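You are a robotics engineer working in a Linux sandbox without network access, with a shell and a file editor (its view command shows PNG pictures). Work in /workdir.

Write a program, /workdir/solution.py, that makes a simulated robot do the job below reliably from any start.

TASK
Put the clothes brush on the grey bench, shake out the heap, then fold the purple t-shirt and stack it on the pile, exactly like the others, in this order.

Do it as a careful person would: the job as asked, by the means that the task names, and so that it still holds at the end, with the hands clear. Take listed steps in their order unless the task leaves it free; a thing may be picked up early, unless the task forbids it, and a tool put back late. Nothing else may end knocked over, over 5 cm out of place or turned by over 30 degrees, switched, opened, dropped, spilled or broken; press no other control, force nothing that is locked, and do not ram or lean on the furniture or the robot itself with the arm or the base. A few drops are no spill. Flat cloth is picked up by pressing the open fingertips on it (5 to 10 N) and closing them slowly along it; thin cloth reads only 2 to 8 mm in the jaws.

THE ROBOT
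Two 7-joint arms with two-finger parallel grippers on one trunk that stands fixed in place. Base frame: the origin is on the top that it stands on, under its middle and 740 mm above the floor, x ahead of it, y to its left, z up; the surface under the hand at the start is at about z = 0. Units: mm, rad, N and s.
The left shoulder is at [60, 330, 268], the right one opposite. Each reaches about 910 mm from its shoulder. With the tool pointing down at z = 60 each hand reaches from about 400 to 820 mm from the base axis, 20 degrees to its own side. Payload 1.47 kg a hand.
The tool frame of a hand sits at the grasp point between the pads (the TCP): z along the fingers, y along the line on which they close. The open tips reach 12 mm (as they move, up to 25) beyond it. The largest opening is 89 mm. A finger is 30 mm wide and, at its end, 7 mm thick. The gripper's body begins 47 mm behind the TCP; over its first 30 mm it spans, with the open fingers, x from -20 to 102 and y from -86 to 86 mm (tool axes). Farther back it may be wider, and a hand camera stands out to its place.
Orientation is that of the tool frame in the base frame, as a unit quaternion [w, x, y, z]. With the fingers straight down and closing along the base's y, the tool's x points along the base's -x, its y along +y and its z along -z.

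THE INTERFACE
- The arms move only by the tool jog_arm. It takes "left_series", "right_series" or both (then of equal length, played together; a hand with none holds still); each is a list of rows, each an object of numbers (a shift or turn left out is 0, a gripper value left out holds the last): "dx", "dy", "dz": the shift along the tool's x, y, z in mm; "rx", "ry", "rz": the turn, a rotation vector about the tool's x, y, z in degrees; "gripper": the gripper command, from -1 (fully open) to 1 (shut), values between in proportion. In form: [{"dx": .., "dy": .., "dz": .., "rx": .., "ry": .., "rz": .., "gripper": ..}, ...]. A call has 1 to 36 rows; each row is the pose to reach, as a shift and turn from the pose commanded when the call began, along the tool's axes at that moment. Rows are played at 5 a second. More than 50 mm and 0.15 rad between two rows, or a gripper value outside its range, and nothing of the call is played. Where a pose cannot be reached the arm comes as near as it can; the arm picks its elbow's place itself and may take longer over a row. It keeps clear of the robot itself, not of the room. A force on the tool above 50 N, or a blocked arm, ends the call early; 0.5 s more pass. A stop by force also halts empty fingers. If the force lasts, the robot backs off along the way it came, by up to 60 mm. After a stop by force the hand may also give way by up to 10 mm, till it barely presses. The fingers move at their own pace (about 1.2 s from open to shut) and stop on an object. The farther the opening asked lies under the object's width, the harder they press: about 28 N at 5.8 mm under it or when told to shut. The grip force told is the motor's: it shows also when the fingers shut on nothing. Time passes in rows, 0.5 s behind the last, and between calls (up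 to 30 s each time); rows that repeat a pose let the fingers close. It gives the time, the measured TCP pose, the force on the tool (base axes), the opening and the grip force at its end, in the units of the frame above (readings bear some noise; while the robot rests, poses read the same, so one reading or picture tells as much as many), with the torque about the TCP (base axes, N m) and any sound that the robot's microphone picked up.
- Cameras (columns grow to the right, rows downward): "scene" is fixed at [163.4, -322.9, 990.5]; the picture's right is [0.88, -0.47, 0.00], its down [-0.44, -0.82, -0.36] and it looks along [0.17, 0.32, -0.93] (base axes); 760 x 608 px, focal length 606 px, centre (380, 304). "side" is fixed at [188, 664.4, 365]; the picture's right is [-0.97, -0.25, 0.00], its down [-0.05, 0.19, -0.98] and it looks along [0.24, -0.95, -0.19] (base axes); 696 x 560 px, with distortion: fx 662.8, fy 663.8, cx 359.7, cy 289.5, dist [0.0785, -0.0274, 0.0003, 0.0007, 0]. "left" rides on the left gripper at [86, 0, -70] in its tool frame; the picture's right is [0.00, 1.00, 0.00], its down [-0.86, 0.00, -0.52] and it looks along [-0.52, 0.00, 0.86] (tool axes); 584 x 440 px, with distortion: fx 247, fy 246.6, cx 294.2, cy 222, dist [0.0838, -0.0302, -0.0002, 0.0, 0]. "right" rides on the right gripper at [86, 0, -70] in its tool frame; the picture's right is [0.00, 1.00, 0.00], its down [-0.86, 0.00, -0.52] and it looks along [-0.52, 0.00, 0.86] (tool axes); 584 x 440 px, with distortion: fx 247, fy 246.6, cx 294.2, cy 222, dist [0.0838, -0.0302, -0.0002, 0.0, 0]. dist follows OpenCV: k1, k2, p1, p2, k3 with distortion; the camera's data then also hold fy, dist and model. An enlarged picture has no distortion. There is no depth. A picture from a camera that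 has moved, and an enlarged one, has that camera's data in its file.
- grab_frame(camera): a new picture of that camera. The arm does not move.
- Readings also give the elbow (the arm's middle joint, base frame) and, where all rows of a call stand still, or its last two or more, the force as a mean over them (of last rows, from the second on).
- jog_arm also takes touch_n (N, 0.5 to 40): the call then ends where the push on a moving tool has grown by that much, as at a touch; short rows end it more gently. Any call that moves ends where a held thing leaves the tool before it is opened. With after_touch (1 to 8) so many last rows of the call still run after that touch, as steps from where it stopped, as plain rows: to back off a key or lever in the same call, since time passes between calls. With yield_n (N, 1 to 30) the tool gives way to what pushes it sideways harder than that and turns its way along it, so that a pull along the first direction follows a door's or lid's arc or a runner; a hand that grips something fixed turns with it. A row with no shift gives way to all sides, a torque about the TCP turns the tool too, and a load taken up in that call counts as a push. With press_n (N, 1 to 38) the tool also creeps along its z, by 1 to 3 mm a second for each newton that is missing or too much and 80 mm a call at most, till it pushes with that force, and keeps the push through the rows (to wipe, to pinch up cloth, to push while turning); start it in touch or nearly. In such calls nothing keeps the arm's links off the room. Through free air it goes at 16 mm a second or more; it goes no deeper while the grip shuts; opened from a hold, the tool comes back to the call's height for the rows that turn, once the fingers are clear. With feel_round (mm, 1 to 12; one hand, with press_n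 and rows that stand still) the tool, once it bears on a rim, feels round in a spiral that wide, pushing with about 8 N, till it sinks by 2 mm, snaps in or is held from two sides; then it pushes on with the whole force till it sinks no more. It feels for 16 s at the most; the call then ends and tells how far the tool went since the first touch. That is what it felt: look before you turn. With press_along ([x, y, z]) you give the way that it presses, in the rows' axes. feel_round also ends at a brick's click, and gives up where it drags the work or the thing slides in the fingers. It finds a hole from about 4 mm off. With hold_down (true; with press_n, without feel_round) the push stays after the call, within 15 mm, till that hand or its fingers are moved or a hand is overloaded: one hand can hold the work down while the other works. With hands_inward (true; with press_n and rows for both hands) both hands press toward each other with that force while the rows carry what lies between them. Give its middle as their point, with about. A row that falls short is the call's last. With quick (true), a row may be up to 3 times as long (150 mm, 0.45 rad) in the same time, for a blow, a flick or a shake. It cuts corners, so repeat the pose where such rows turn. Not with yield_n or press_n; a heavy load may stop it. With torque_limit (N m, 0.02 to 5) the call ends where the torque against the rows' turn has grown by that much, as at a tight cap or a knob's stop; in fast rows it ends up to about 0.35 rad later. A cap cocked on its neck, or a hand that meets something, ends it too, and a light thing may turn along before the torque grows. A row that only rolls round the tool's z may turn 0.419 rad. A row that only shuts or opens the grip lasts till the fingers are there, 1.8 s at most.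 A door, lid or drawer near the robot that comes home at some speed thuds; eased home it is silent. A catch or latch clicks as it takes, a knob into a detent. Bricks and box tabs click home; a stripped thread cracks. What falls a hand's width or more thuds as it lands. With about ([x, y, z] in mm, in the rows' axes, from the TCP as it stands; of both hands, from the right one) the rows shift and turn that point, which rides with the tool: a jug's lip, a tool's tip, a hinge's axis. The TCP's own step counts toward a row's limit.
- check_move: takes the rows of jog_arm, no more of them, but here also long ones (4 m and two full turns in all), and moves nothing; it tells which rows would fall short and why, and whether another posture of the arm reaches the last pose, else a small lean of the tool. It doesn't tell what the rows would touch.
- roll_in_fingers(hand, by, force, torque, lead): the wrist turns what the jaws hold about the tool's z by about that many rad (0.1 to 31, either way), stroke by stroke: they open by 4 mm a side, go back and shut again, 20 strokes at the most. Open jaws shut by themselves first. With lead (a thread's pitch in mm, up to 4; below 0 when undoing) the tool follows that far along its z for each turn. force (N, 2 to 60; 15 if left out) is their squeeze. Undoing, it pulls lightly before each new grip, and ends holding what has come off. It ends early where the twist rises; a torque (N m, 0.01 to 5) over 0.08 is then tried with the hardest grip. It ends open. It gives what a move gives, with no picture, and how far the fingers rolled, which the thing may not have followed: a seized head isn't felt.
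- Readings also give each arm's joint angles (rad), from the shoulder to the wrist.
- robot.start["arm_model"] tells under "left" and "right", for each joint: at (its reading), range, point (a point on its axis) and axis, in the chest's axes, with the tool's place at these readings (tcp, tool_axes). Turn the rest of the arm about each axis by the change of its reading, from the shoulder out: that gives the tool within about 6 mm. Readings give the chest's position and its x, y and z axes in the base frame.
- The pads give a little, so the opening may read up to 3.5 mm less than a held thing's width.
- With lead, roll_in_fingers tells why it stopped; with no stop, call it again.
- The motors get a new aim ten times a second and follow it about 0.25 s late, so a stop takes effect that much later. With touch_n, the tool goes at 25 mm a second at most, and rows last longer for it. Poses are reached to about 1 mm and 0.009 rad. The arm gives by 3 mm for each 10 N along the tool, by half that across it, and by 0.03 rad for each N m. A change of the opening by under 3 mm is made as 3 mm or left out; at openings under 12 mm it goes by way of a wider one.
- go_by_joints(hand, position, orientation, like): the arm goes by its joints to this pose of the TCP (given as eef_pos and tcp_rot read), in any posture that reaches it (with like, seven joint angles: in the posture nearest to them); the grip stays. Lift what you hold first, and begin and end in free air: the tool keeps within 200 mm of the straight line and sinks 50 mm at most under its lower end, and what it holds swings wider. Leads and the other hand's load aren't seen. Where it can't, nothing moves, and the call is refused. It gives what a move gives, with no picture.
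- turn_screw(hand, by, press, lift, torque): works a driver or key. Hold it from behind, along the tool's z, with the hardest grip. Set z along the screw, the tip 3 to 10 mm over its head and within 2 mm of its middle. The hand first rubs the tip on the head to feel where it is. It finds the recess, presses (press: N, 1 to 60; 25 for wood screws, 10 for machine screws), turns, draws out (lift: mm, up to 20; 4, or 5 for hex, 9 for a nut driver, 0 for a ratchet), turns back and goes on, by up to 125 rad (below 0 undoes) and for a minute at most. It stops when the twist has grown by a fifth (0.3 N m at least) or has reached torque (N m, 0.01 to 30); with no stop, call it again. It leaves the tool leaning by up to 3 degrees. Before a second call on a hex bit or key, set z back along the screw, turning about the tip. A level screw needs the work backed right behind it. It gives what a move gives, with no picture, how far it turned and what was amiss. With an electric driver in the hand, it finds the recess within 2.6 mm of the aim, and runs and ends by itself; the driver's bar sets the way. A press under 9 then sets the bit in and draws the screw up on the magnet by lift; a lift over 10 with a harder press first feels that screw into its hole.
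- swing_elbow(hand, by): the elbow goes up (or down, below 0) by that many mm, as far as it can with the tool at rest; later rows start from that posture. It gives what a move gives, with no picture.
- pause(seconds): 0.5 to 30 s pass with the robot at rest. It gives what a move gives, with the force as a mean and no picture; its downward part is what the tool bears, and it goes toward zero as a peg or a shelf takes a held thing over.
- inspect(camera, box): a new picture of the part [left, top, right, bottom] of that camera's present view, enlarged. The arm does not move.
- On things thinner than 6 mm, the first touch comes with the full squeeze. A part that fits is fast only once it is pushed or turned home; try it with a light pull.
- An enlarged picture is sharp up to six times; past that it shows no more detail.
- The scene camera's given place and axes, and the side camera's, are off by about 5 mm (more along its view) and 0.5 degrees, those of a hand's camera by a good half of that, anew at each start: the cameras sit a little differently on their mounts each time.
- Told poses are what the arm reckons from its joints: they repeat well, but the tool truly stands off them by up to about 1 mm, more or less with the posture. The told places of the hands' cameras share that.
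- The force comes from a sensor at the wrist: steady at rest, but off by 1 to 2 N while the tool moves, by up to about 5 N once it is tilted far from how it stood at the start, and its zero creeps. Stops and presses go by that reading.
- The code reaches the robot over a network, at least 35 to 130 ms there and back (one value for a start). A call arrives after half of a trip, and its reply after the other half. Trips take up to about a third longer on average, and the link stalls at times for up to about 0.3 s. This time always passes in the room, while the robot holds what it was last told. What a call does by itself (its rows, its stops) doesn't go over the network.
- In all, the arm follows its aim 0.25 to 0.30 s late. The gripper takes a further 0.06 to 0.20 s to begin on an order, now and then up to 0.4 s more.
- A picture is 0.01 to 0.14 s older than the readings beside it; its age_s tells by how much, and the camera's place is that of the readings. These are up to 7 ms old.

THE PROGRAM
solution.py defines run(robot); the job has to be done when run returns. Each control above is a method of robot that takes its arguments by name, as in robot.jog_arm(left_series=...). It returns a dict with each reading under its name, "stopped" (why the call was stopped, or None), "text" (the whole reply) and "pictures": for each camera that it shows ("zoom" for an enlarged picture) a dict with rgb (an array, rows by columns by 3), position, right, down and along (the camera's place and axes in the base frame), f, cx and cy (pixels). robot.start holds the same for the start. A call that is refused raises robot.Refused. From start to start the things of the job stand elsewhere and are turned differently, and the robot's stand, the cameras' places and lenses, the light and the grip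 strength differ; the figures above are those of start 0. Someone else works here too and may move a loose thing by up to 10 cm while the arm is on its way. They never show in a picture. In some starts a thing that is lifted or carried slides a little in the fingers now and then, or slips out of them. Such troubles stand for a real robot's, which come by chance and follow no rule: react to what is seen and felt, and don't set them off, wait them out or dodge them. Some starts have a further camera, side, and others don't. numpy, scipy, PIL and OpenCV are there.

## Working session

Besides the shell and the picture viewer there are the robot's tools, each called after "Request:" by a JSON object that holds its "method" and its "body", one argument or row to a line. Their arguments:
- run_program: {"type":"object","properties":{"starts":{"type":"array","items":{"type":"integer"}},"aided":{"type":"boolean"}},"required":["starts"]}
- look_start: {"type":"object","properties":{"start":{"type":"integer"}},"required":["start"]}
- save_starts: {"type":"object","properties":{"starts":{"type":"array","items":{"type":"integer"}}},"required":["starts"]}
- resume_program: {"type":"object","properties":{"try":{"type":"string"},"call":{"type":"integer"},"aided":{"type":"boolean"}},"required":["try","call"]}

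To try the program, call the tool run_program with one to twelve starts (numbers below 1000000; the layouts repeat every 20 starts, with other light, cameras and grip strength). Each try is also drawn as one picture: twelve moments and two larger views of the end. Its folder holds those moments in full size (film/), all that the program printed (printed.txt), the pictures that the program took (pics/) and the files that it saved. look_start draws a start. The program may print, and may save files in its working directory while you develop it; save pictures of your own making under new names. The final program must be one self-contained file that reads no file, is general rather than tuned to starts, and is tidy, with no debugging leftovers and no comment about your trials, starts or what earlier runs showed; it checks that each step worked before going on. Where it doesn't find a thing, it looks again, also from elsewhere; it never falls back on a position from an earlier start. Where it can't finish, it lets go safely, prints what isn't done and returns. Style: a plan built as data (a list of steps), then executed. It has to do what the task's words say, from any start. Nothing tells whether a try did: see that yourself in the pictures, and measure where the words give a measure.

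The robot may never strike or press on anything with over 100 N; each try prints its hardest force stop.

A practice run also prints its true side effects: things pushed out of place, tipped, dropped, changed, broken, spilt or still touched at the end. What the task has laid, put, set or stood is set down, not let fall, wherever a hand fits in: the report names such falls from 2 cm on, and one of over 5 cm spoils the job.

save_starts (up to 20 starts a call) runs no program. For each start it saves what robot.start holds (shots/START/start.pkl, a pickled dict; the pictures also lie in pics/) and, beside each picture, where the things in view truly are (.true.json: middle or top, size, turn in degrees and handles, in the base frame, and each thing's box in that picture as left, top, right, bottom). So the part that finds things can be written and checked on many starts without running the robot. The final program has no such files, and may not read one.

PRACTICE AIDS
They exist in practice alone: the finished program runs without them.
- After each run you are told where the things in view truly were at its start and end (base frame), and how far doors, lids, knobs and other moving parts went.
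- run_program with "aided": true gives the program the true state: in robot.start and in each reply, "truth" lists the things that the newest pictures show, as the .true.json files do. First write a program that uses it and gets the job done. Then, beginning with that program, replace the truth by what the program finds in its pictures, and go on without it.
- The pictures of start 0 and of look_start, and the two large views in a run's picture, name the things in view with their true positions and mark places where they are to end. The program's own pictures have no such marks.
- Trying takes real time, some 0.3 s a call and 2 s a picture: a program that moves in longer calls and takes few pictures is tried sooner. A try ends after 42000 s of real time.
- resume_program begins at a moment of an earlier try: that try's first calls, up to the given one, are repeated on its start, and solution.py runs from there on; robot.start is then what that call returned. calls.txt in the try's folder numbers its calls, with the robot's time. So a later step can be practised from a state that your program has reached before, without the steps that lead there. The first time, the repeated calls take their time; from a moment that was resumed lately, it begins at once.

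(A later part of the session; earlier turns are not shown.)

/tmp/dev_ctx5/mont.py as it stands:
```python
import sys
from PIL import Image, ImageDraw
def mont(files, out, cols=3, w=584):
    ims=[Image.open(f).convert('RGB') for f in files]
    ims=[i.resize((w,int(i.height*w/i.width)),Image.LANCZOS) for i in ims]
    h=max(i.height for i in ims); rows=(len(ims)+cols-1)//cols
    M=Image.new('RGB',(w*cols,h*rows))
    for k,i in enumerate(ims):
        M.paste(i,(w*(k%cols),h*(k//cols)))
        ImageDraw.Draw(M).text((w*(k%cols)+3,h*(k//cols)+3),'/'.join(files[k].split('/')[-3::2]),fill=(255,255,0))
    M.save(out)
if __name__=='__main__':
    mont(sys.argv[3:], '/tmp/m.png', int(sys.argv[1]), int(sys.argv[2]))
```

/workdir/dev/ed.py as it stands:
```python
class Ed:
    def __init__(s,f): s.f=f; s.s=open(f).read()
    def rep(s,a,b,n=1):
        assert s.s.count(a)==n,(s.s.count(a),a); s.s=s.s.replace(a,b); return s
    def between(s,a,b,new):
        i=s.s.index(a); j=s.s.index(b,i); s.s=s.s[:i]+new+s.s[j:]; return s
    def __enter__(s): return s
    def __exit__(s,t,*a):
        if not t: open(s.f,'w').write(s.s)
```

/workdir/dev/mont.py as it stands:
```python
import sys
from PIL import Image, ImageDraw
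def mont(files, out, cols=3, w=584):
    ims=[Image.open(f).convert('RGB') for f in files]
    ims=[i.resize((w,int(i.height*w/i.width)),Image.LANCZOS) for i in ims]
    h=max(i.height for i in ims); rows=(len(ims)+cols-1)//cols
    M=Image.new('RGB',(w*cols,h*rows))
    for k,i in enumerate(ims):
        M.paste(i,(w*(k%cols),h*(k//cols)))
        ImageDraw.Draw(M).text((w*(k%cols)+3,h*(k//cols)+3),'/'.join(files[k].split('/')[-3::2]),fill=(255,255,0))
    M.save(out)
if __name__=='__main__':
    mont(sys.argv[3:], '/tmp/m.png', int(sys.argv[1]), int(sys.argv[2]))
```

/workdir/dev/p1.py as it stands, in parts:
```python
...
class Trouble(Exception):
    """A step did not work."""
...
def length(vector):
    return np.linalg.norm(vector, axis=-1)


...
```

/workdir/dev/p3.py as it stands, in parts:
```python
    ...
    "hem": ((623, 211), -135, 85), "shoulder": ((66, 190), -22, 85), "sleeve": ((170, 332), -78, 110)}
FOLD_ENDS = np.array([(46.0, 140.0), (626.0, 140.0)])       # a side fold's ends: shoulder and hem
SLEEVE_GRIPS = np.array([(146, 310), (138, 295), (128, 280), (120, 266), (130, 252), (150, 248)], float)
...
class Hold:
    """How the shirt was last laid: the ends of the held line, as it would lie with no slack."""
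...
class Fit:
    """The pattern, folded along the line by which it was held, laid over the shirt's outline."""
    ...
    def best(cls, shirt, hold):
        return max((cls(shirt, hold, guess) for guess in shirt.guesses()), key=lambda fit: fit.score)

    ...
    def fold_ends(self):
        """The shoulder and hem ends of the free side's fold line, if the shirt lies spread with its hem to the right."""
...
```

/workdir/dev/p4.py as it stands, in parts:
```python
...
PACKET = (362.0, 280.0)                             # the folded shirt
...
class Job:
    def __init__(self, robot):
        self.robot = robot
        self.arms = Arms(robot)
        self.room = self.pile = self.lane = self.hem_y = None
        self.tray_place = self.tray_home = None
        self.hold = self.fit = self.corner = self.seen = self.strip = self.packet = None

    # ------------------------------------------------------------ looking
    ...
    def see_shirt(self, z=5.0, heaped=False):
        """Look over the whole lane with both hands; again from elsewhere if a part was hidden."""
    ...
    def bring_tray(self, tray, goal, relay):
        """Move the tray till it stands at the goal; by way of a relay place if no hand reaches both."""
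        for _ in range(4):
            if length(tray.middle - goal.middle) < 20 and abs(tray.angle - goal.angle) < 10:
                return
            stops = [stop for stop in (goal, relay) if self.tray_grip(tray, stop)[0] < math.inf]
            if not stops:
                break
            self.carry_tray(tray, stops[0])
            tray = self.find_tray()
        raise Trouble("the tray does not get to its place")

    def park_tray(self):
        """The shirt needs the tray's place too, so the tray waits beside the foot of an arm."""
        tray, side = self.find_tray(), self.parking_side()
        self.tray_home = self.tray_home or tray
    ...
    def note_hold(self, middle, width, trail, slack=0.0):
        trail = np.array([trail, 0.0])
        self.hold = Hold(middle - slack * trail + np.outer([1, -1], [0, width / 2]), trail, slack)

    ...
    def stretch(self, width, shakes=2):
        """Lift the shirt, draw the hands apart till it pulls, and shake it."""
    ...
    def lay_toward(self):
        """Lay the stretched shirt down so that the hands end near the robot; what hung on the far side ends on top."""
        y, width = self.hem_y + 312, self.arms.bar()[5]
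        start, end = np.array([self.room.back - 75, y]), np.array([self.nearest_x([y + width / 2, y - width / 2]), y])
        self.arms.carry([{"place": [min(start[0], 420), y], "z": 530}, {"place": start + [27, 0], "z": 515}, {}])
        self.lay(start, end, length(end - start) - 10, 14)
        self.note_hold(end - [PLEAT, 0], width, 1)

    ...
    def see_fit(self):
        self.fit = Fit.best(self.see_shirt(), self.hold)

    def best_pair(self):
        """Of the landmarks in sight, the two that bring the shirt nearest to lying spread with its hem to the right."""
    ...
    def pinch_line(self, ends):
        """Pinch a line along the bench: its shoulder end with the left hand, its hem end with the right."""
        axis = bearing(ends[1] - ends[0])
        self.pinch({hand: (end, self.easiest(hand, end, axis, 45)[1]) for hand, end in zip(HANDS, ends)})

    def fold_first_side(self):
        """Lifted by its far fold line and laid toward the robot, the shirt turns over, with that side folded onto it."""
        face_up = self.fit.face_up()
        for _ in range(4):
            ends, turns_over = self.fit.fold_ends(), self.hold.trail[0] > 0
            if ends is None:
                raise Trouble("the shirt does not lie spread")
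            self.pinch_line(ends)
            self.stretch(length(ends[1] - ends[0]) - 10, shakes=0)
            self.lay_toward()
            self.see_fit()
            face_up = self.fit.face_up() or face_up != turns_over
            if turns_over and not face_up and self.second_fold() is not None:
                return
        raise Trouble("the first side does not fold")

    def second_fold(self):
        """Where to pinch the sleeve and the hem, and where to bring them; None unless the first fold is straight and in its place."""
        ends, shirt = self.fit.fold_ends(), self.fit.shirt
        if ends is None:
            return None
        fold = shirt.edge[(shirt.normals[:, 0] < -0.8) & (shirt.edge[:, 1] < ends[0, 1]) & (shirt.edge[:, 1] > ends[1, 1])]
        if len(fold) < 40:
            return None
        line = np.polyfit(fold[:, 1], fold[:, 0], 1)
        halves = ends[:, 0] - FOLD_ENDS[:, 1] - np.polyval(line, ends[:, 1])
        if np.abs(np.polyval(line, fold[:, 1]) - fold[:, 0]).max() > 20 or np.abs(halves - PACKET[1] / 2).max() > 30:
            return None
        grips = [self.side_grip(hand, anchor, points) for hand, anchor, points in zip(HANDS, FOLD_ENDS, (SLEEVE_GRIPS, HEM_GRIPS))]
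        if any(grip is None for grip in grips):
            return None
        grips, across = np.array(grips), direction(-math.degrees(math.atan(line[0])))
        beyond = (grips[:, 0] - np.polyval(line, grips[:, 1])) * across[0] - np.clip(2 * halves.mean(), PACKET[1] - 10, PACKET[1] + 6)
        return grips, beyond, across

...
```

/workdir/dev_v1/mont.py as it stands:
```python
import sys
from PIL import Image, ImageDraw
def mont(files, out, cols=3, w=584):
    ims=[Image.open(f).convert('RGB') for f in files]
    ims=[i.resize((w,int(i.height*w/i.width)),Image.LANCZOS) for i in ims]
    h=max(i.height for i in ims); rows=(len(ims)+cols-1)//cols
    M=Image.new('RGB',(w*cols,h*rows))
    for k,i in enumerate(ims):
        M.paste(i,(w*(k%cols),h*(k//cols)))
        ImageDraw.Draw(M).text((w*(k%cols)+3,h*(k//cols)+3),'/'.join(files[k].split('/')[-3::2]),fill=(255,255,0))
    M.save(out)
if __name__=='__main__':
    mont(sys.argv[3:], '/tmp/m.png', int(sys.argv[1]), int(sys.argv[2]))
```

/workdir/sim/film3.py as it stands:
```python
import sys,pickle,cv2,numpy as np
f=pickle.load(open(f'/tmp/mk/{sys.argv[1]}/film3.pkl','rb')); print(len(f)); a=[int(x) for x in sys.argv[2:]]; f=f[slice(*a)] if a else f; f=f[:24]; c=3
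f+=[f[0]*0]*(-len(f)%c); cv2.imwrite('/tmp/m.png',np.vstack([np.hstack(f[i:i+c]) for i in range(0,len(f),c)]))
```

```bash
cd /workdir && grep -v "  jog" /tmp/mk/0/log.txt | cut -c1-220 | sed -n 1,90p; python3 dev/mont.py 5 380 /tmp/mk/0/d0[1-9].png /tmp/mk/0/d10.png
```

```text
   1.0 ===== look over the bench real 0 min
   4.0 UNWIND right (0, 0, 0, 0, 0, 0, 0)
   7.0 UNWIND left (0, 0, 0, 0, 0, 0, 0)
   9.2 > find (pile, right, [341.2, -546.2], (340.0, 276.0), ((44.0, function))) 
  10.7 < find (Box([350.2, -522.0], (343.5, 278.9), -2.0), 44.0)
  10.7 ===== put the brush on the bench real 0 min
  10.7 > free_place () 
  12.6 < free_place ([535.0, -762.5], 0.0)
  12.6 > find (brush, right, [360.7, -452.4], (122.0, 42.0), ((74.0, method), (30.0, function))) {tolerance: 22}
  14.6 < find (Box([340.2, -422.3], (124.0, 41.4), -9.0), 74.0)
  14.6 > grasp (right, [340.2, -422.3], -9.0, 50.0, 80, (26, 50)) 
  32.9 > find (brush, right, [535.0, -762.5], (122.0, 42.0), ((74.0, method), (30.0, function))) {tolerance: 22}
  34.3 < find (Box([535.0, -760.0], (125.0, 40.0), 0.0), 30.0)
  34.3 ===== make room real 0 min
  36.3 > find (tray, left, [482.5, 272.5], (310.0, 230.0), ((94.0, method), (50.0, function))) 
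  37.9 < find (Box([479.3, 281.6], (307.8, 228.5), 19.0), 50.0)
  37.9 > carry_tray (Box([479.3, 281.6], (310.0, 230.0), 19.0), Box([10.0, -590.0], (310.0, 230.0), -90.0)) 
  40.1 > grasp (right, [515.4, 176.7], 19.0, 16.0, 45, (0.8, 8)) 
  68.0 > find (tray, right, [10.0, -590.0], (310.0, 230.0), ((94.0, method), (50.0, function))) 
  69.7 < find (Box([8.8, -583.8], (312.5, 232.5), -90.0), 50.0)
  72.7 > stretch (494.7) 
  80.9 > lay_toward () 
  84.9 > lay ([657.5, 99.5], [250.0, 99.5], 397.5, 14) 
  91.3 > note_hold ([230.0, 99.5], 543.4, 1) 
  91.3 ===== spread the shirt real 0 min
  93.2 FIT 2 790.4 held [[64.8, -216.8], [608.2, -224.3]] up True ends [[572.5, 389.4], [592.2, -181.3]] ((hem, 1), (hem, -1), (shoulder, 1), (shoulder, -1))
  93.2    true held [[71.3, -199.5], [617.0, -204.2]]
  93.2 ===== fold the first side real 0 min
  93.2 > pinch ({left: ([572.5, 389.4], 92.0), right: ([592.2, -181.3], 92.0)}) 
  99.9 > stretch (561.1) {shakes: 0}
 105.1 > lay_toward () 
 108.9 > lay ([657.5, 99.5], [245.0, 99.5], 402.5, 14) 
 115.4 > note_hold ([225.0, 99.5], 581.5, 1) 
 117.4 FIT 4 1051.9 held [[45.0, -95.2], [625.8, -122.9]] up False ends [[454.9, 395.0], [482.1, -177.8]] ((hem, 1), (shoulder, 1), (sleeve, 1))
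 117.4    true held [[38.4, 118.1], [618.7, 129.2]]
 117.4 > second_fold () 
 117.4 > pinch ({left: ([454.9, 395.0], 92.7), right: ([482.1, -177.8], 92.7)}) 
 124.2 > stretch (563.5) {shakes: 0}
 129.1 > lay_toward () 
 132.9 > lay ([657.5, 99.5], [245.0, 99.5], 402.5, 14) 
 139.3 > note_hold ([225.0, 99.5], 580.7, 1) 
 141.4 FIT 6 1150.8 held [[46.1, -115.3], [626.7, -119.1]] up True ends [[477.9, 388.9], [480.0, -186.4]] ((hem, 1), (shoulder, 1), (shoulder, -1), (sleeve, 1))
 141.4    true held [[49.0, -132.3], [618.7, -129.2]]
 141.4 > pinch ({left: ([477.9, 388.9], 90.2), right: ([480.0, -186.4], 90.2)}) 
 148.1 > stretch (565.3) {shakes: 0}
 153.1 > lay_toward () 
 156.9 > lay ([657.5, 99.5], [245.0, 99.5], 402.5, 14) 
 163.3 > note_hold ([225.0, 99.5], 583.3, 1) 
 165.4 FIT 8 967.7 held [[43.7, -113.5], [627.0, -115.0]] up False ends [[476.8, 386.1], [468.3, -184.9]] ((hem, 1), (shoulder, 1), (shoulder, -1), (sleeve, 1))
 165.4    true held [[49.0, 127.5], [618.7, 129.2]]
 165.4 > second_fold () 
 165.4 > pinch ({left: ([476.8, 386.1], 89.1), right: ([468.3, -184.9], 89.1)}) 
 172.1 > stretch (561.1) {shakes: 0}
 177.2 > lay_toward () 
 181.0 > lay ([657.5, 99.5], [245.0, 99.5], 402.5, 14) 
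 187.4 > note_hold ([225.0, 99.5], 584.5, 1) 
 189.5 FIT 10 602.9 held [[56.2, -121.8], [639.9, -90.8]] up True ends None ((hem, 1), (shoulder, -1), (sleeve, 1))
 189.5    true held [[51.3, -132.2], [623.9, -135.5]]
 189.5 !!!!! fold the first side Trouble('the first side does not fold')
 189.5 ===== spread the shirt real 1 min
 191.5 FIT 12 611.9 held [[56.7, -122.3], [640.3, -90.6]] up True ends None ((hem, 1), (shoulder, -1), (sleeve, 1))
 191.5    true held [[51.3, -132.2], [623.9, -135.5]]
 191.5 > best_pair () 
 191.5 < best_pair ([[170, 332], [623, 211]], {left: ([634.4, 276.4], 42.1), right: ([520.6, -194.8], -50.5)})
 191.5 > pinch ({left: ([634.4, 276.4], 42.1), right: ([520.6, -194.8], -50.5)}) 
 197.9 > stretch (388.9) 
 204.8 > lay_toward () 
 208.9 > lay ([657.5, 99.5], [255.0, 99.5], 392.5, 14) 
 215.3 > note_hold ([235.0, 99.5], 416.7, 1) 
 217.1 FIT 14 237.7 held [[115.0, -209.6], [531.7, -203.2]] up False ends [[543.1, 371.6], [555.1, -212.0]] ((hem, 1), (shoulder, 1), (shoulder, -1))
 217.1    true held [[169.1, 320.5], [620.6, 212.3]]
 217.1 ===== fold the first side real 1 min
 217.1 > pinch ({left: ([543.1, 371.6], 91.2), right: ([555.1, -212.0], 91.2)}) 
 223.9 > stretch (573.7) {shakes: 0}
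 229.5 > lay_toward () 
 233.3 > lay ([657.5, 99.5], [240.0, 99.5], 407.5, 14) 
 239.7 > note_hold ([220.0, 99.5], 613.5, 1) 
 241.8 FIT 16 645.6 held [[17.6, 9.2], [619.6, -109.0]] up False ends None ((hem, 1), (hem, -1), (shoulder, 1), (sleeve, -1))
 241.8    true held [[19.7, -19.0], [627.3, -118.0]]
 241.8 !!!!! fold the first side Trouble('the shirt does not lie spread')
 241.8 ===== spread the shirt real 1 min
 243.8 FIT 18 642.9 held [[16.5, 10.7], [618.1, -109.3]] up False ends None ((hem, 1), (hem, -1), (shoulder, 1), (sleeve, -1))
 243.8    true held [[19.7, -19.0], [627.3, -118.0]]
 243.8 > best_pair () 
 243.8 < best_pair ([[66, 190], [623, 211]], {left: ([414.9, 367.2], 79.8), right: ([530.7, -148.1], -35.8)})
 243.8 > pinch ({left: ([414.9, 367.2], 79.8), right: ([530.7, -148.1], -35.8)}) 
 250.4 > stretch (477.4) 
 257.2 > lay_toward () 
 261.2 > lay ([657.5, 99.5], [255.0, 99.5], 392.5, 14) 
 267.6 > note_hold ([235.0, 99.5], 498.3, 1) 
```

View /tmp/m.png

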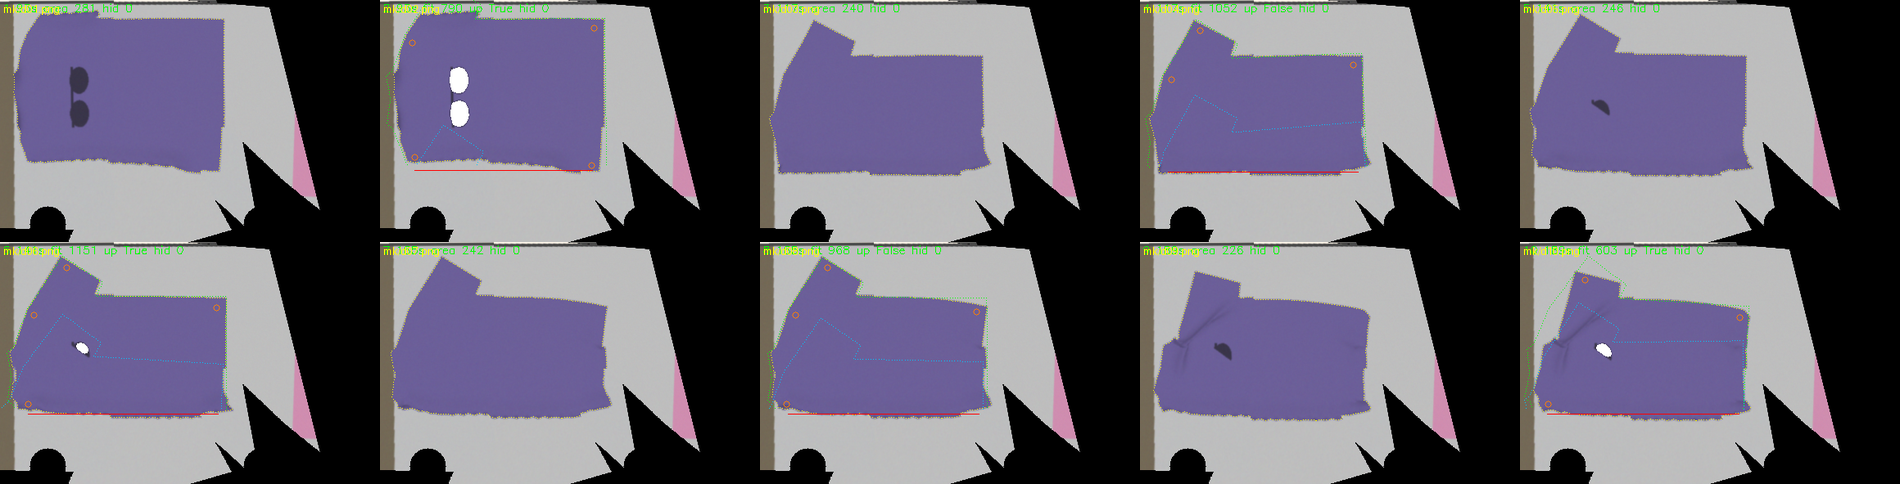

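```bash
cd /workdir/runs && ls | tr '\n' ' '; for s in 0 1 2 3 6 8 9 13 19; do echo "--- $s"; grep -E "=====|FIT|> pinch |note_hold|check_shape|LENIENT|!!!!!" 010_start$s/log.txt | awk '/fold the first/{f=1} f' | cut -c1-175 | head -14; done
```

```text
002_start4 003_start0 004_start0 004_start10 004_start3 004_start7 005_start0 005_start3 005_start4 006_start0 006_start1 006_start10 006_start13 006_start14 006_start15 006_start17 006_start18 006_start2 006_start3 006_start6 006_start7 007_start0 007_start12 007_start19 007_start7 008_start10 008_start15 008_start4 008_start9 009_start1 009_start12 009_start13 009_start16 009_start17 009_start5 009_start7 009_start8 010_start0 010_start1 010_start13 010_start18 010_start19 010_start2 010_start3 010_start4 010_start6 010_start7 010_start8 010_start9 --- 0
 314.4 ===== fold the first side real 72 min
 314.4 > pinch ({left: ([562.0, 340.0], 70.3), right: ([374.0, -183.9], 70.3)}, 5.0) 
 338.1 > note_hold ([655.0, -14.1], 621.9, -1.0) 
 340.2 FIT 11 753.7 held [[20.8, 44.9], [639.8, 104.2]] up False ends None ((hem, -1), (shoulder, 1), (shoulder, -1))
 340.2 !!!!! fold the first side Trouble('the shirt does not lie spread')
 340.2 ===== spread the shirt real 78 min
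 343.2 FIT 12 738.8 held [[21.1, 43.0], [639.9, 104.7]] up False ends None ((hem, -1), (shoulder, 1), (shoulder, -1))
 343.2 > pinch ({left: ([389.1, 266.4], -68.1), right: ([339.7, -275.5], 37.6)}) 
 372.4 > note_hold ([667.0, 39.4], 593.2, -1, 88.0) 
 374.5 FIT 13 553.0 held [[33.3, 148.0], [620.9, 229.9]] up False ends [[470.2, 342.5], [387.5, -210.7]] ((hem, 1), (hem, -1), (shoulder, 1), (shoulder, -1))
 374.5 ===== fold the first side real 86 min
 374.5 > pinch ({left: ([470.2, 342.5], 81.5), right: ([387.5, -210.7], 81.5)}, 5.0) 
 400.6 > note_hold ([655.0, -14.1], 612.2, -1.0) 
 402.8 FIT 14 754.4 held [[12.4, 40.2], [618.9, 123.2]] up False ends None ((hem, -1), (shoulder, 1), (shoulder, -1))
--- 1
 185.0 ===== fold the first side real 42 min
 185.0 > pinch ({left: ([416.0, 334.9], 94.1), right: ([455.5, -215.0], 94.1)}, 5.0) 
 214.4 !!!!! fold the first side Trouble('a hand did not get to its place')
 214.4 ===== spread the shirt real 50 min
 217.4 FIT 6 -159.7 held [[1.0, 284.1], [575.4, 300.6]] up True ends [[334.3, 330.6], [317.6, -275.0]] ((hem, -1), (shoulder, 1))
 217.4 ===== fold the first side real 50 min
 217.4 > pinch ({left: ([334.3, 330.6], 88.4), right: ([317.6, -275.0], 88.4)}, 5.0) 
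 243.5 > note_hold ([220.0, 23.8], 649.2, 1.0) 
 245.6 FIT 7 784.2 held [[7.8, -15.7], [656.4, -41.7]] up True ends None ((hem, 1), (hem, -1), (shoulder, 1), (shoulder, -1), (sleeve, 1), (sleeve, -1))
 245.6 !!!!! fold the first side Trouble('the shirt does not lie spread')
 245.6 ===== spread the shirt real 57 min
 248.0 FIT 8 777.5 held [[2.3, -35.1], [651.5, -34.8]] up True ends None ((hem, 1), (hem, -1), (shoulder, 1), (shoulder, -1), (sleeve, 1), (sleeve, -1))
 248.0 > pinch ({left: ([422.3, 302.8], 74.6), right: ([475.4, -263.9], -38.0)}) 
 278.4 > note_hold ([664.5, 60.9], 593.2, -1, 90.5) 
--- 2
 198.5 ===== fold the first side real 41 min
 198.5 > pinch ({left: ([390.7, 412.7], 84.8), right: ([340.5, -143.8], 84.8)}, 5.0) 
 223.6 > note_hold ([220.0, 73.1], 613.8, 1.0) 
 226.4 FIT 6 906.3 held [[31.6, -133.7], [645.2, -149.7]] up True ends [[501.3, 382.4], [505.7, -213.7]] ((hem, 1), (hem, -1), (shoulder, 1), (shoulder, -1), (sleeve, 1))
 226.4 ===== fold the second side real 47 min
 226.4 > pinch ({left: ([488.6, 382.4], 90.5), right: ([493.6, -213.7], 90.5)}, 5.0) 
 248.3 > check_shape (Shirt, Box([356.2, 95.4], (677.9, 287.7), 90.8), (660, 284.0), (45, 25), 18) 
 248.3 ===== fold the hem under real 53 min
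 248.3 > pinch ({left: ([269.7, 60.6], 0.8), right: ([424.9, 62.7], 0.8)}) {top: 12}
 274.2 > check_shape (Shirt, Box([445.4, -81.4], (386.5, 359.7), -2.5), (366.0, 284.0), (24, 22), 15) 
 274.2 LENIENT the folded shirt measures 387 by 360 mm
 274.2 > check_shape (Shirt, Box([445.4, -81.4], (386.5, 359.7), -2.5), (366.0, 284.0), (90, 130), 90) 
 274.2 ===== put the tray back real 60 min
 304.4 ===== stack the shirt on the pile real 60 min
--- 3
 250.3 ===== fold the first side real 59 min
 250.3 > pinch ({left: ([432.0, 464.1], 83.6), right: ([366.6, -117.1], 83.6)}, 5.0) 
 277.4 > note_hold ([607.5, 84.7], 653.0, -1.0) 
 280.5 FIT 9 719.5 held [[3.4, 31.0], [639.1, 180.1]] up False ends [[460.3, 407.8], [297.2, -153.5]] ((hem, 1), (shoulder, -1), (sleeve, -1))
 280.5 > pinch ({left: ([460.3, 407.8], 73.8), right: ([297.2, -153.5], 73.8)}, 5.0) 
 309.9 > note_hold ([215.0, 84.7], 655.3, 1.0) 
 314.7 FIT 11 935.2 held [[25.8, 73.2], [673.7, -24.9]] up True ends None ((hem, 1), (hem, -1), (shoulder, 1), (shoulder, -1), (sleeve, 1), (sleeve, -1))
 314.7 !!!!! fold the first side Trouble('the shirt does not lie spread')
 314.7 ===== spread the shirt real 75 min
 320.6 FIT 13 937.9 held [[25.1, 72.9], [673.2, -23.7]] up True ends None ((hem, 1), (hem, -1), (shoulder, 1), (shoulder, -1), (sleeve, 1), (sleeve, -1))
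 320.6 > pinch ({left: ([408.2, 371.4], 70.1), right: ([477.4, -185.0], -36.4)}) 
 351.6 > note_hold ([619.5, 141.3], 608.3, -1, 135.5) 
 354.2 FIT 14 545.5 held [[-16.2, 63.3], [560.8, 256.0]] up True ends [[511.9, 457.7], [358.4, -99.8]] ((hem, 1), (hem, -1), (shoulder, -1), (sleeve, -1))
 354.2 ===== fold the first side real 82 min
--- 6
 179.2 ===== fold the first side real 39 min
 179.2 > pinch ({left: ([331.4, 402.0], 113.8), right: ([549.3, -92.8], 113.8)}, 5.0) 
 202.5 > note_hold ([600.0, 164.6], 604.1, -1.0) 
 205.3 FIT 6 714.9 held [[54.5, 174.5], [652.2, 86.5]] up False ends [[276.4, 418.7], [369.5, -143.4]] ((shoulder, 1), (shoulder, -1))
 205.3 > pinch ({left: ([276.4, 418.7], 99.4), right: ([369.5, -143.4], 99.4)}, 5.0) 
 235.9 > note_hold ([200.0, 128.6], 613.2, 1.0) 
 240.8 FIT 8 974.4 held [[33.7, -127.1], [647.0, -131.1]] up False ends [[469.7, 429.4], [472.4, -159.0]] ((hem, 1), (hem, -1), (shoulder, 1), (shoulder, -1))
 240.8 > pinch ({left: ([469.7, 429.4], 90.3), right: ([472.4, -159.0], 90.3)}, 5.0) 
 266.1 > note_hold ([195.0, 128.6], 619.1, 1.0) 
 271.6 FIT 10 848.5 held [[23.7, -116.7], [642.8, -124.3]] up False ends [[450.6, 430.2], [461.2, -165.0]] ((hem, 1), (shoulder, 1), (shoulder, -1))
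 271.6 > pinch ({left: ([450.6, 430.2], 91.0), right: ([461.2, -165.0], 91.0)}, 5.0) 
 293.8 > note_hold ([600.0, 128.6], 614.3, -1.0) 
 299.2 FIT 12 676.3 held [[12.5, 104.1], [625.9, 135.9]] up True ends None ((hem, 1), (hem, -1), (shoulder, -1))
 299.2 !!!!! fold the first side Trouble('the first side does not fold')
--- 8
 222.5 ===== fold the first side real 43 min
 222.5 > pinch ({left: ([415.6, 586.7], 90.6), right: ([421.4, 13.6], 90.6)}, 5.0) 
 248.6 > note_hold ([185.0, 268.2], 623.9, 1.0) 
 254.4 FIT 9 944.1 held [[19.7, -115.1], [642.1, -158.1]] up True ends [[448.4, 585.1], [479.5, -12.7]] ((hem, 1), (hem, -1), (shoulder, 1), (sleeve, 1))
 254.4 ===== fold the second side real 50 min
 254.4 > pinch ({left: ([464.3, 585.1], 91.1), right: ([476.2, -12.7], 91.1)}, 5.0) 
 281.3 > check_shape (Shirt, Box([332.5, 289.0], (681.9, 277.3), 91.6), (660, 284.0), (45, 25), 18) 
 281.3 ===== fold the hem under real 55 min
 281.3 > pinch ({left: ([277.7, 260.2], 1.6), right: ([390.8, 263.4], 16.6)}) {top: 12}
 284.4 !!!!! fold the hem under Trouble('a hand did not get to its place')
 284.4 ===== shake out the heap real 55 min
 292.9 > pinch ({left: ([458.8, -14.3], -40.6)}) {top: 10}
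 301.4 !!!!! shake out the heap Refused('row 1 steps farther than a row can; nothing moved')
 305.8 ===== shake out the heap real 59 min
--- 9
--- 13
 371.4 ===== fold the first side real 92 min
 371.4 > pinch ({left: ([538.1, 548.2], 77.3), right: ([411.1, -16.5], 77.3)}, 5.0) 
 398.7 > note_hold ([652.5, 197.0], 616.0, -1.0) 
 404.5 FIT 14 863.6 held [[29.9, 148.2], [645.8, 135.2]] up True ends [[361.3, 487.3], [375.3, -98.6]] ((hem, 1), (hem, -1), (shoulder, 1), (shoulder, -1))
 404.5 > pinch ({left: ([361.3, 487.3], 91.4), right: ([375.3, -98.6], 91.4)}, 5.0) 
 434.6 > note_hold ([185.0, 197.0], 621.8, 1.0) 
 440.4 FIT 16 973.3 held [[29.6, -133.7], [651.1, -153.3]] up True ends [[463.0, 508.9], [475.8, -87.4]] ((hem, 1), (hem, -1), (shoulder, 1), (shoulder, -1), (sleeve, 1))
 440.4 ===== fold the second side real 104 min
 440.4 > pinch ({left: ([456.2, 508.9], 92.5), right: ([482.6, -87.4], 92.5)}, 5.0) 
 463.0 > check_shape (Shirt, Box([332.4, 222.0], (677.2, 283.4), 92.9), (660, 284.0), (45, 25), 18) 
 463.0 ===== fold the hem under real 108 min
 463.0 > pinch ({left: ([252.2, 185.3], 2.9), right: ([417.0, 193.7], 2.9)}) {top: 12}
 467.2 !!!!! fold the hem under Trouble('a hand did not get to its place')
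 467.2 ===== shake out the heap real 108 min
--- 19
 251.8 ===== fold the first side real 59 min
 251.8 > pinch ({left: ([388.0, 294.5], 89.0), right: ([378.4, -250.8], 89.0)}, 5.0) 
 274.3 > note_hold ([657.5, -27.0], 592.4, -1.0) 
 276.5 FIT 8 642.2 held [[43.0, 130.6], [635.4, 133.1]] up True ends [[390.1, 241.3], [386.4, -312.3]] ((hem, 1), (hem, -1), (shoulder, 1), (shoulder, -1))
 276.5 > pinch ({left: ([390.1, 241.3], -90.4), right: ([386.4, -312.3], 89.6)}, 5.0) 
 306.2 > note_hold ([220.0, -27.0], 587.0, 1.0) 
 308.3 FIT 9 877.9 held [[41.3, -102.1], [627.2, -138.9]] up True ends [[466.8, 272.8], [496.6, -301.8]] ((hem, 1), (hem, -1), (shoulder, 1), (shoulder, -1), (sleeve, 1))
 308.3 ===== fold the second side real 74 min
 308.3 > pinch ({left: ([484.6, 272.8], 92.2), right: ([506.6, -301.8], 92.2)}, 5.0) 
 330.6 > check_shape (Shirt, Box([364.2, -1.0], (665.4, 290.6), 93.0), (660, 284.0), (45, 25), 18) 
 330.6 ===== fold the hem under real 79 min
 330.6 > pinch ({left: ([253.8, -44.5], 3.0), right: ([454.5, -34.1], 3.0)}) {top: 12}
 357.3 > check_shape (Shirt, Box([453.4, -179.4], (379.0, 351.8), -1.8), (366.0, 284.0), (24, 22), 15) 
 357.3 LENIENT the folded shirt measures 379 by 352 mm
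```

```bash
cd /workdir/runs && python3 ../dev/mont.py 3 620 010_start2/d06.png 010_start8/d09.png 010_start13/d16.png 010_start19/d09.png 010_start6/d08.png 010_start6/d10.png
```

```text
(no output)
```

View /tmp/m.png

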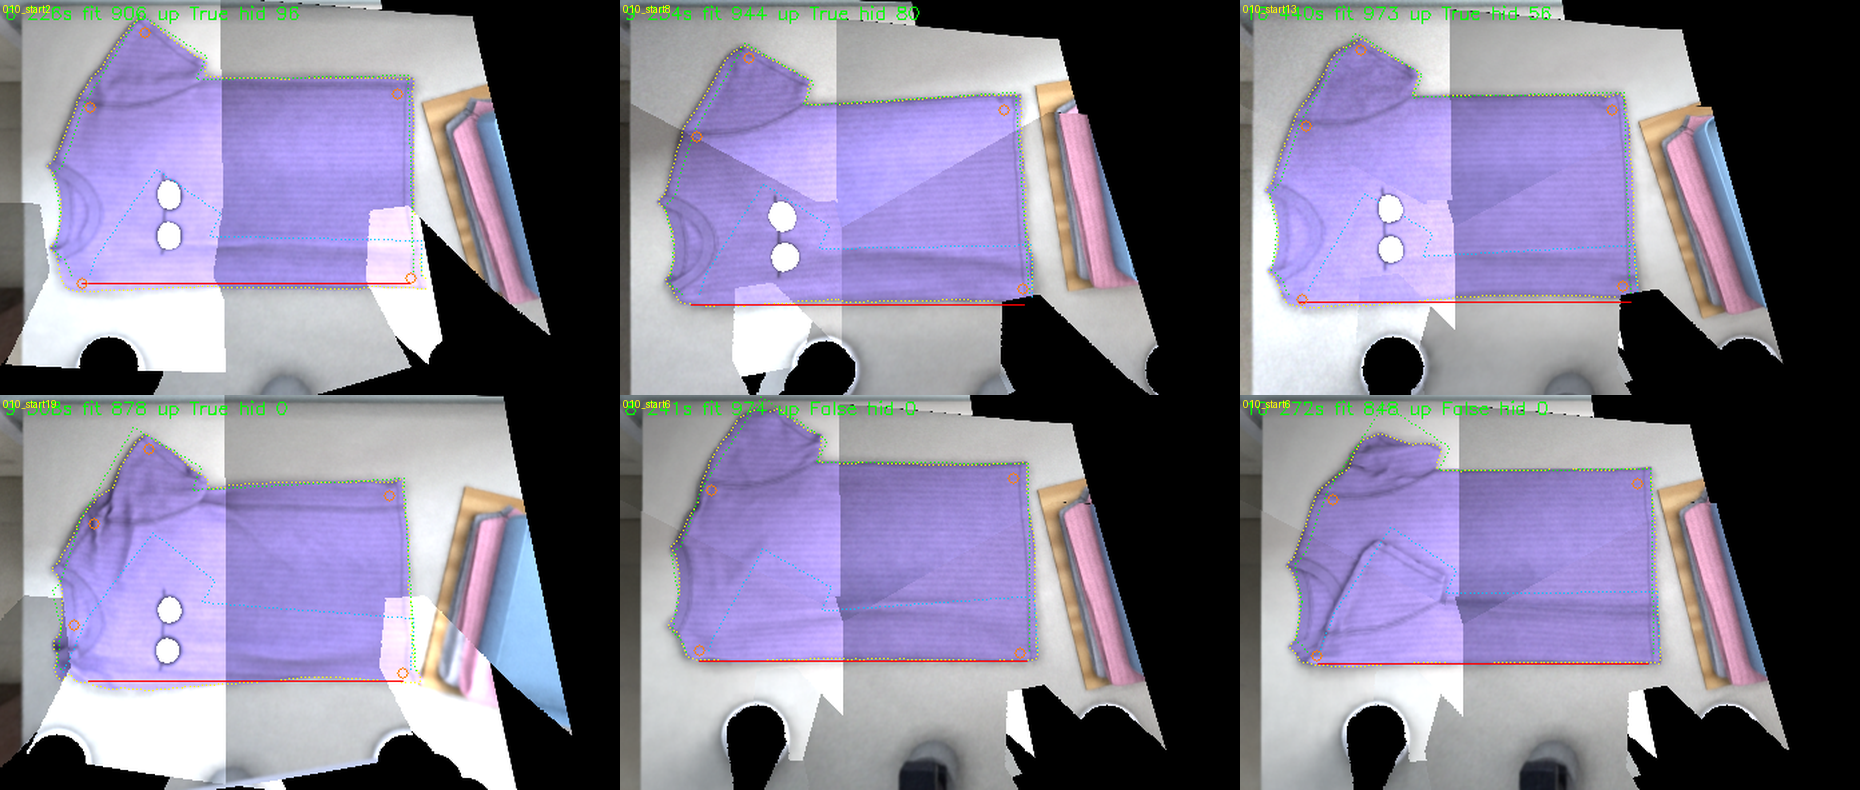

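```bash
cd /workdir && python3 - <<'E'
import sys; sys.path.insert(0,'dev')
from ed import Ed
with Ed('dev/p3.py') as e:
    e.rep("FOLD_ENDS = np.array([(46.0, 140.0), (626.0, 140.0)])       # a side fold's ends: shoulder and hem",
          "FOLD_ENDS = np.array([(52.0, 154.0), (626.0, 144.0)])       # where to pinch for a side fold: shoulder and hem")
with Ed('dev/p4.py') as e:
    e.rep("self.hold = self.fit = self.corner = self.seen = self.strip = self.packet = None",
          "self.hold = self.fit = self.corner = self.seen = self.strip = self.packet = None\n        self.face_up = False        # known from an earlier sight of the print, which a flap may hide")
    e.rep("""        self.fit = Fit.best(self.see_shirt(), self.hold)
""","""        self.fit = Fit.best(self.see_shirt(), self.hold)
        self.face_up |= self.fit.face_up()
""")
    e.rep("""        self.hold = Hold(middle""","""        self.face_up = False
        self.hold = Hold(middle""")
    e.between("        face_up = self.fit.face_up()\n        for _ in range(4):","        raise Trouble(\"the first side does not fold\")","""        for _ in range(4):
            ends, turns_over = self.fit.fold_ends(), self.hold.trail[0] > 0
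            if ends is None:
                raise Trouble("the shirt does not lie spread")
            face_up = self.face_up != turns_over
            self.pinch_line(ends)
            self.stretch(length(ends[1] - ends[0]) - 10, shakes=0)
            self.lay_toward()
            self.face_up = face_up
            self.see_fit()
            if turns_over and not self.face_up and self.second_fold() is not None:
                return
""")
    e.rep("np.abs(halves - PACKET[1] / 2).max() > 30:","(np.abs(halves - PACKET[1] / 2) > [28, 40]).any():")
    e.rep("np.clip(2 * halves.mean(), PACKET[1] - 10, PACKET[1] + 6)","np.clip(2 * halves[0], PACKET[1] - 8, PACKET[1] + 4)")
E
time sim/par.sh "lim=130 pair=1 fine=30" 0 3 | tail -40; for s in 0 3; do grep -v "  jog" /tmp/mk/$s/log.txt | awk '/spread the/{f=1} f' | cut -c1-200 | grep -E "=====|FIT|true|<|check|!!|LEN|scoop"| head -40; done
```

```text
0 FAIL edges [38, -99, 8, 11] neck [80.0, 34.0] z 1..88 tray 988 awake 110s t 233 pics 23 54s {'base left': (-3, 223, 'stack the shirt on the pile')}
    could not stack the shirt on the pile: the shirt does not lie square on the pile
    not done: stack the shirt on the pile, put the tray back, clear the hands
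3 FAIL edges [26, -73, -9, 76] neck [101.0, 19.0] z 1..85 tray 978 awake 83s t 217 pics 29 39s {}
    could not stack the shirt on the pile: the folded shirt measures 323 by 381 mm
    not done: stack the shirt on the pile, put the tray back, clear the hands
  91.3 ===== spread the shirt real 0 min
  93.2 FIT 2 790.4 held [[64.8, -216.8], [608.2, -224.3]] up True ends [[585.3, 385.3], [596.3, -181.4]] ((hem, 1), (hem, -1), (shoulder, 1), (shoulder, -1))
  93.2    true held [[71.3, -199.5], [617.0, -204.2]]
  93.2 ===== fold the first side real 0 min
 117.4 FIT 4 969.8 held [[51.8, -123.6], [629.3, -129.2]] up False ends [[478.3, 376.9], [492.7, -183.6]] ((hem, 1), (hem, -1), (shoulder, 1), (shoulder, -1))
 117.4    true held [[48.1, 140.1], [617.0, 137.8]]
 141.4 FIT 6 1042.0 held [[58.6, -96.7], [625.7, -130.4]] up False ends [[468.3, 400.9], [494.2, -168.3]] ((hem, 1), (hem, -1), (shoulder, 1), (shoulder, -1), (sleeve, 1))
 141.4    true held [[54.0, -115.3], [615.4, -146.3]]
 165.4 FIT 8 990.5 held [[54.8, -129.5], [631.2, -126.3]] up False ends [[493.1, 385.1], [492.9, -185.5]] ((hem, 1), (shoulder, 1), (shoulder, -1))
 165.4    true held [[49.9, 141.7], [615.4, 146.3]]
 165.4 < second_fold ([[641.1, 311.8], [560.9, -186.0]], [153.4, 82.5], [1.0, -0.0])
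 165.4 ===== fold the second side real 1 min
 165.4 < second_fold ([[641.1, 311.8], [560.9, -186.0]], [153.4, 82.5], [1.0, -0.0])
 178.8 > check_shape (Shirt, Box([345.2, 111.3], (654.2, 283.9), 89.4), (660, 280.0), (45, 24), 18) 
 178.8 ===== fold the hem over real 1 min
 183.3 < find (Box([350.0, -522.6], (343.6, 279.3), -2.0), 44.0)
 183.3 < end_spots {left: [457.4, -179.5], right: [243.9, -163.3]}
 183.3 > scoop ({left: [457.4, -179.5], right: [243.9, -163.3]}, 89.4, 7.0) 
 195.9 < see_collar [334.6, 208.1]
 205.8 > check_shape (Shirt, Box([317.8, 51.4], (332.2, 334.2), 87.0), (362.0, 280.0), (30, 24), 15) 
 205.8 LENIENT the folded shirt measures 332 by 334 mm
 205.8 > check_shape (Shirt, Box([317.8, 51.4], (332.2, 334.2), 87.0), (362.0, 280.0), (90, 90), 90) 
 205.8 ===== stack the shirt on the pile real 1 min
 205.8 < end_spots {left: [451.0, 156.5], right: [215.0, 136.5]}
 205.8 > scoop ({left: [451.0, 156.5], right: [215.0, 136.5]}, 267.0, 13.0) 
 232.3 > check_shape (Shirt, Box([396.2, -545.1], (335.2, 340.0), 9.9), (362.0, 280.0), (30, 24), 15) 
 232.3 LENIENT the folded shirt measures 335 by 340 mm
 232.3 > check_shape (Shirt, Box([396.2, -545.1], (335.2, 340.0), 9.9), (362.0, 280.0), (90, 90), 90) 
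 232.3 !!!!! stack the shirt on the pile Trouble('the shirt does not lie square on the pile')
  91.4 ===== spread the shirt real 0 min
  95.3 FIT 3 899.9 held [[72.8, -201.2], [615.8, -217.8]] up False ends [[538.5, 483.4], [551.3, -83.1]] ((hem, -1), (shoulder, 1), (shoulder, -1))
  95.3    true held [[65.8, 180.5], [617.0, 213.8]]
  95.3 ===== fold the first side real 0 min
 121.6 FIT 6 872.1 held [[49.1, -137.8], [625.3, -123.9]] up True ends [[477.7, 455.2], [451.0, -105.5]] ((hem, 1), (shoulder, 1), (shoulder, -1))
 121.6    true held [[52.3, -151.2], [621.5, -161.9]]
 147.9 FIT 9 1221.8 held [[52.6, -135.8], [627.9, -115.0]] up False ends [[473.6, 458.6], [443.2, -112.4]] ((hem, 1), (shoulder, 1), (shoulder, -1))
 147.9    true held [[50.9, 158.4], [617.0, 137.8]]
 147.9 < second_fold ([[597.8, 379.7], [511.2, -114.1]], [142.1, 51.3], [1.0, 0.0])
 147.9 ===== fold the second side real 0 min
 147.9 < second_fold ([[597.8, 379.7], [511.2, -114.1]], [142.1, 51.3], [1.0, 0.0])
 163.4 > check_shape (Shirt, Box([322.3, 192.3], (658.4, 288.9), 89.6), (660, 280.0), (45, 24), 18) 
 163.4 ===== fold the hem over real 0 min
 167.5 < find (Box([343.1, -422.2], (341.3, 277.4), 5.0), 44.0)
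 167.5 < end_spots {left: [437.7, -99.5], right: [204.0, -98.9]}
 167.5 > scoop ({left: [437.7, -99.5], right: [204.0, -98.9]}, 89.6, 7.0) 
 179.9 < see_collar [317.0, 217.2]
 189.6 > check_shape (Shirt, Box([324.8, 52.5], (333.0, 308.9), 89.0), (362.0, 280.0), (30, 24), 15) 
 189.6 LENIENT the folded shirt measures 333 by 309 mm
 189.6 > check_shape (Shirt, Box([324.8, 52.5], (333.0, 308.9), 89.0), (362.0, 280.0), (90, 90), 90) 
 189.6 ===== stack the shirt on the pile real 1 min
 189.6 < end_spots {left: [454.0, 168.1], right: [199.6, 170.5]}
 189.6 > scoop ({left: [454.0, 168.1], right: [199.6, 170.5]}, 269.0, 13.0) 
 216.3 > check_shape (Shirt, Box([357.6, -414.9], (323.3, 381.0), 7.0), (362.0, 280.0), (30, 24), 15) 
 216.3 LENIENT the folded shirt measures 323 by 381 mm
 216.3 > check_shape (Shirt, Box([357.6, -414.9], (323.3, 381.0), 7.0), (362.0, 280.0), (90, 90), 90) 
 216.3 !!!!! stack the shirt on the pile Trouble('the folded shirt measures 323 by 381 mm')
real	0m54.958s
user	1m32.316s
sys	0m0.985s
```

```bash
cd /workdir && python3 - <<'E'
import pickle
f=pickle.load(open('/tmp/mk/3/film3.pkl','rb')); print(len(f))
E
python3 sim/film3.py 3 -72 -24 2
```

```text
150
150
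```

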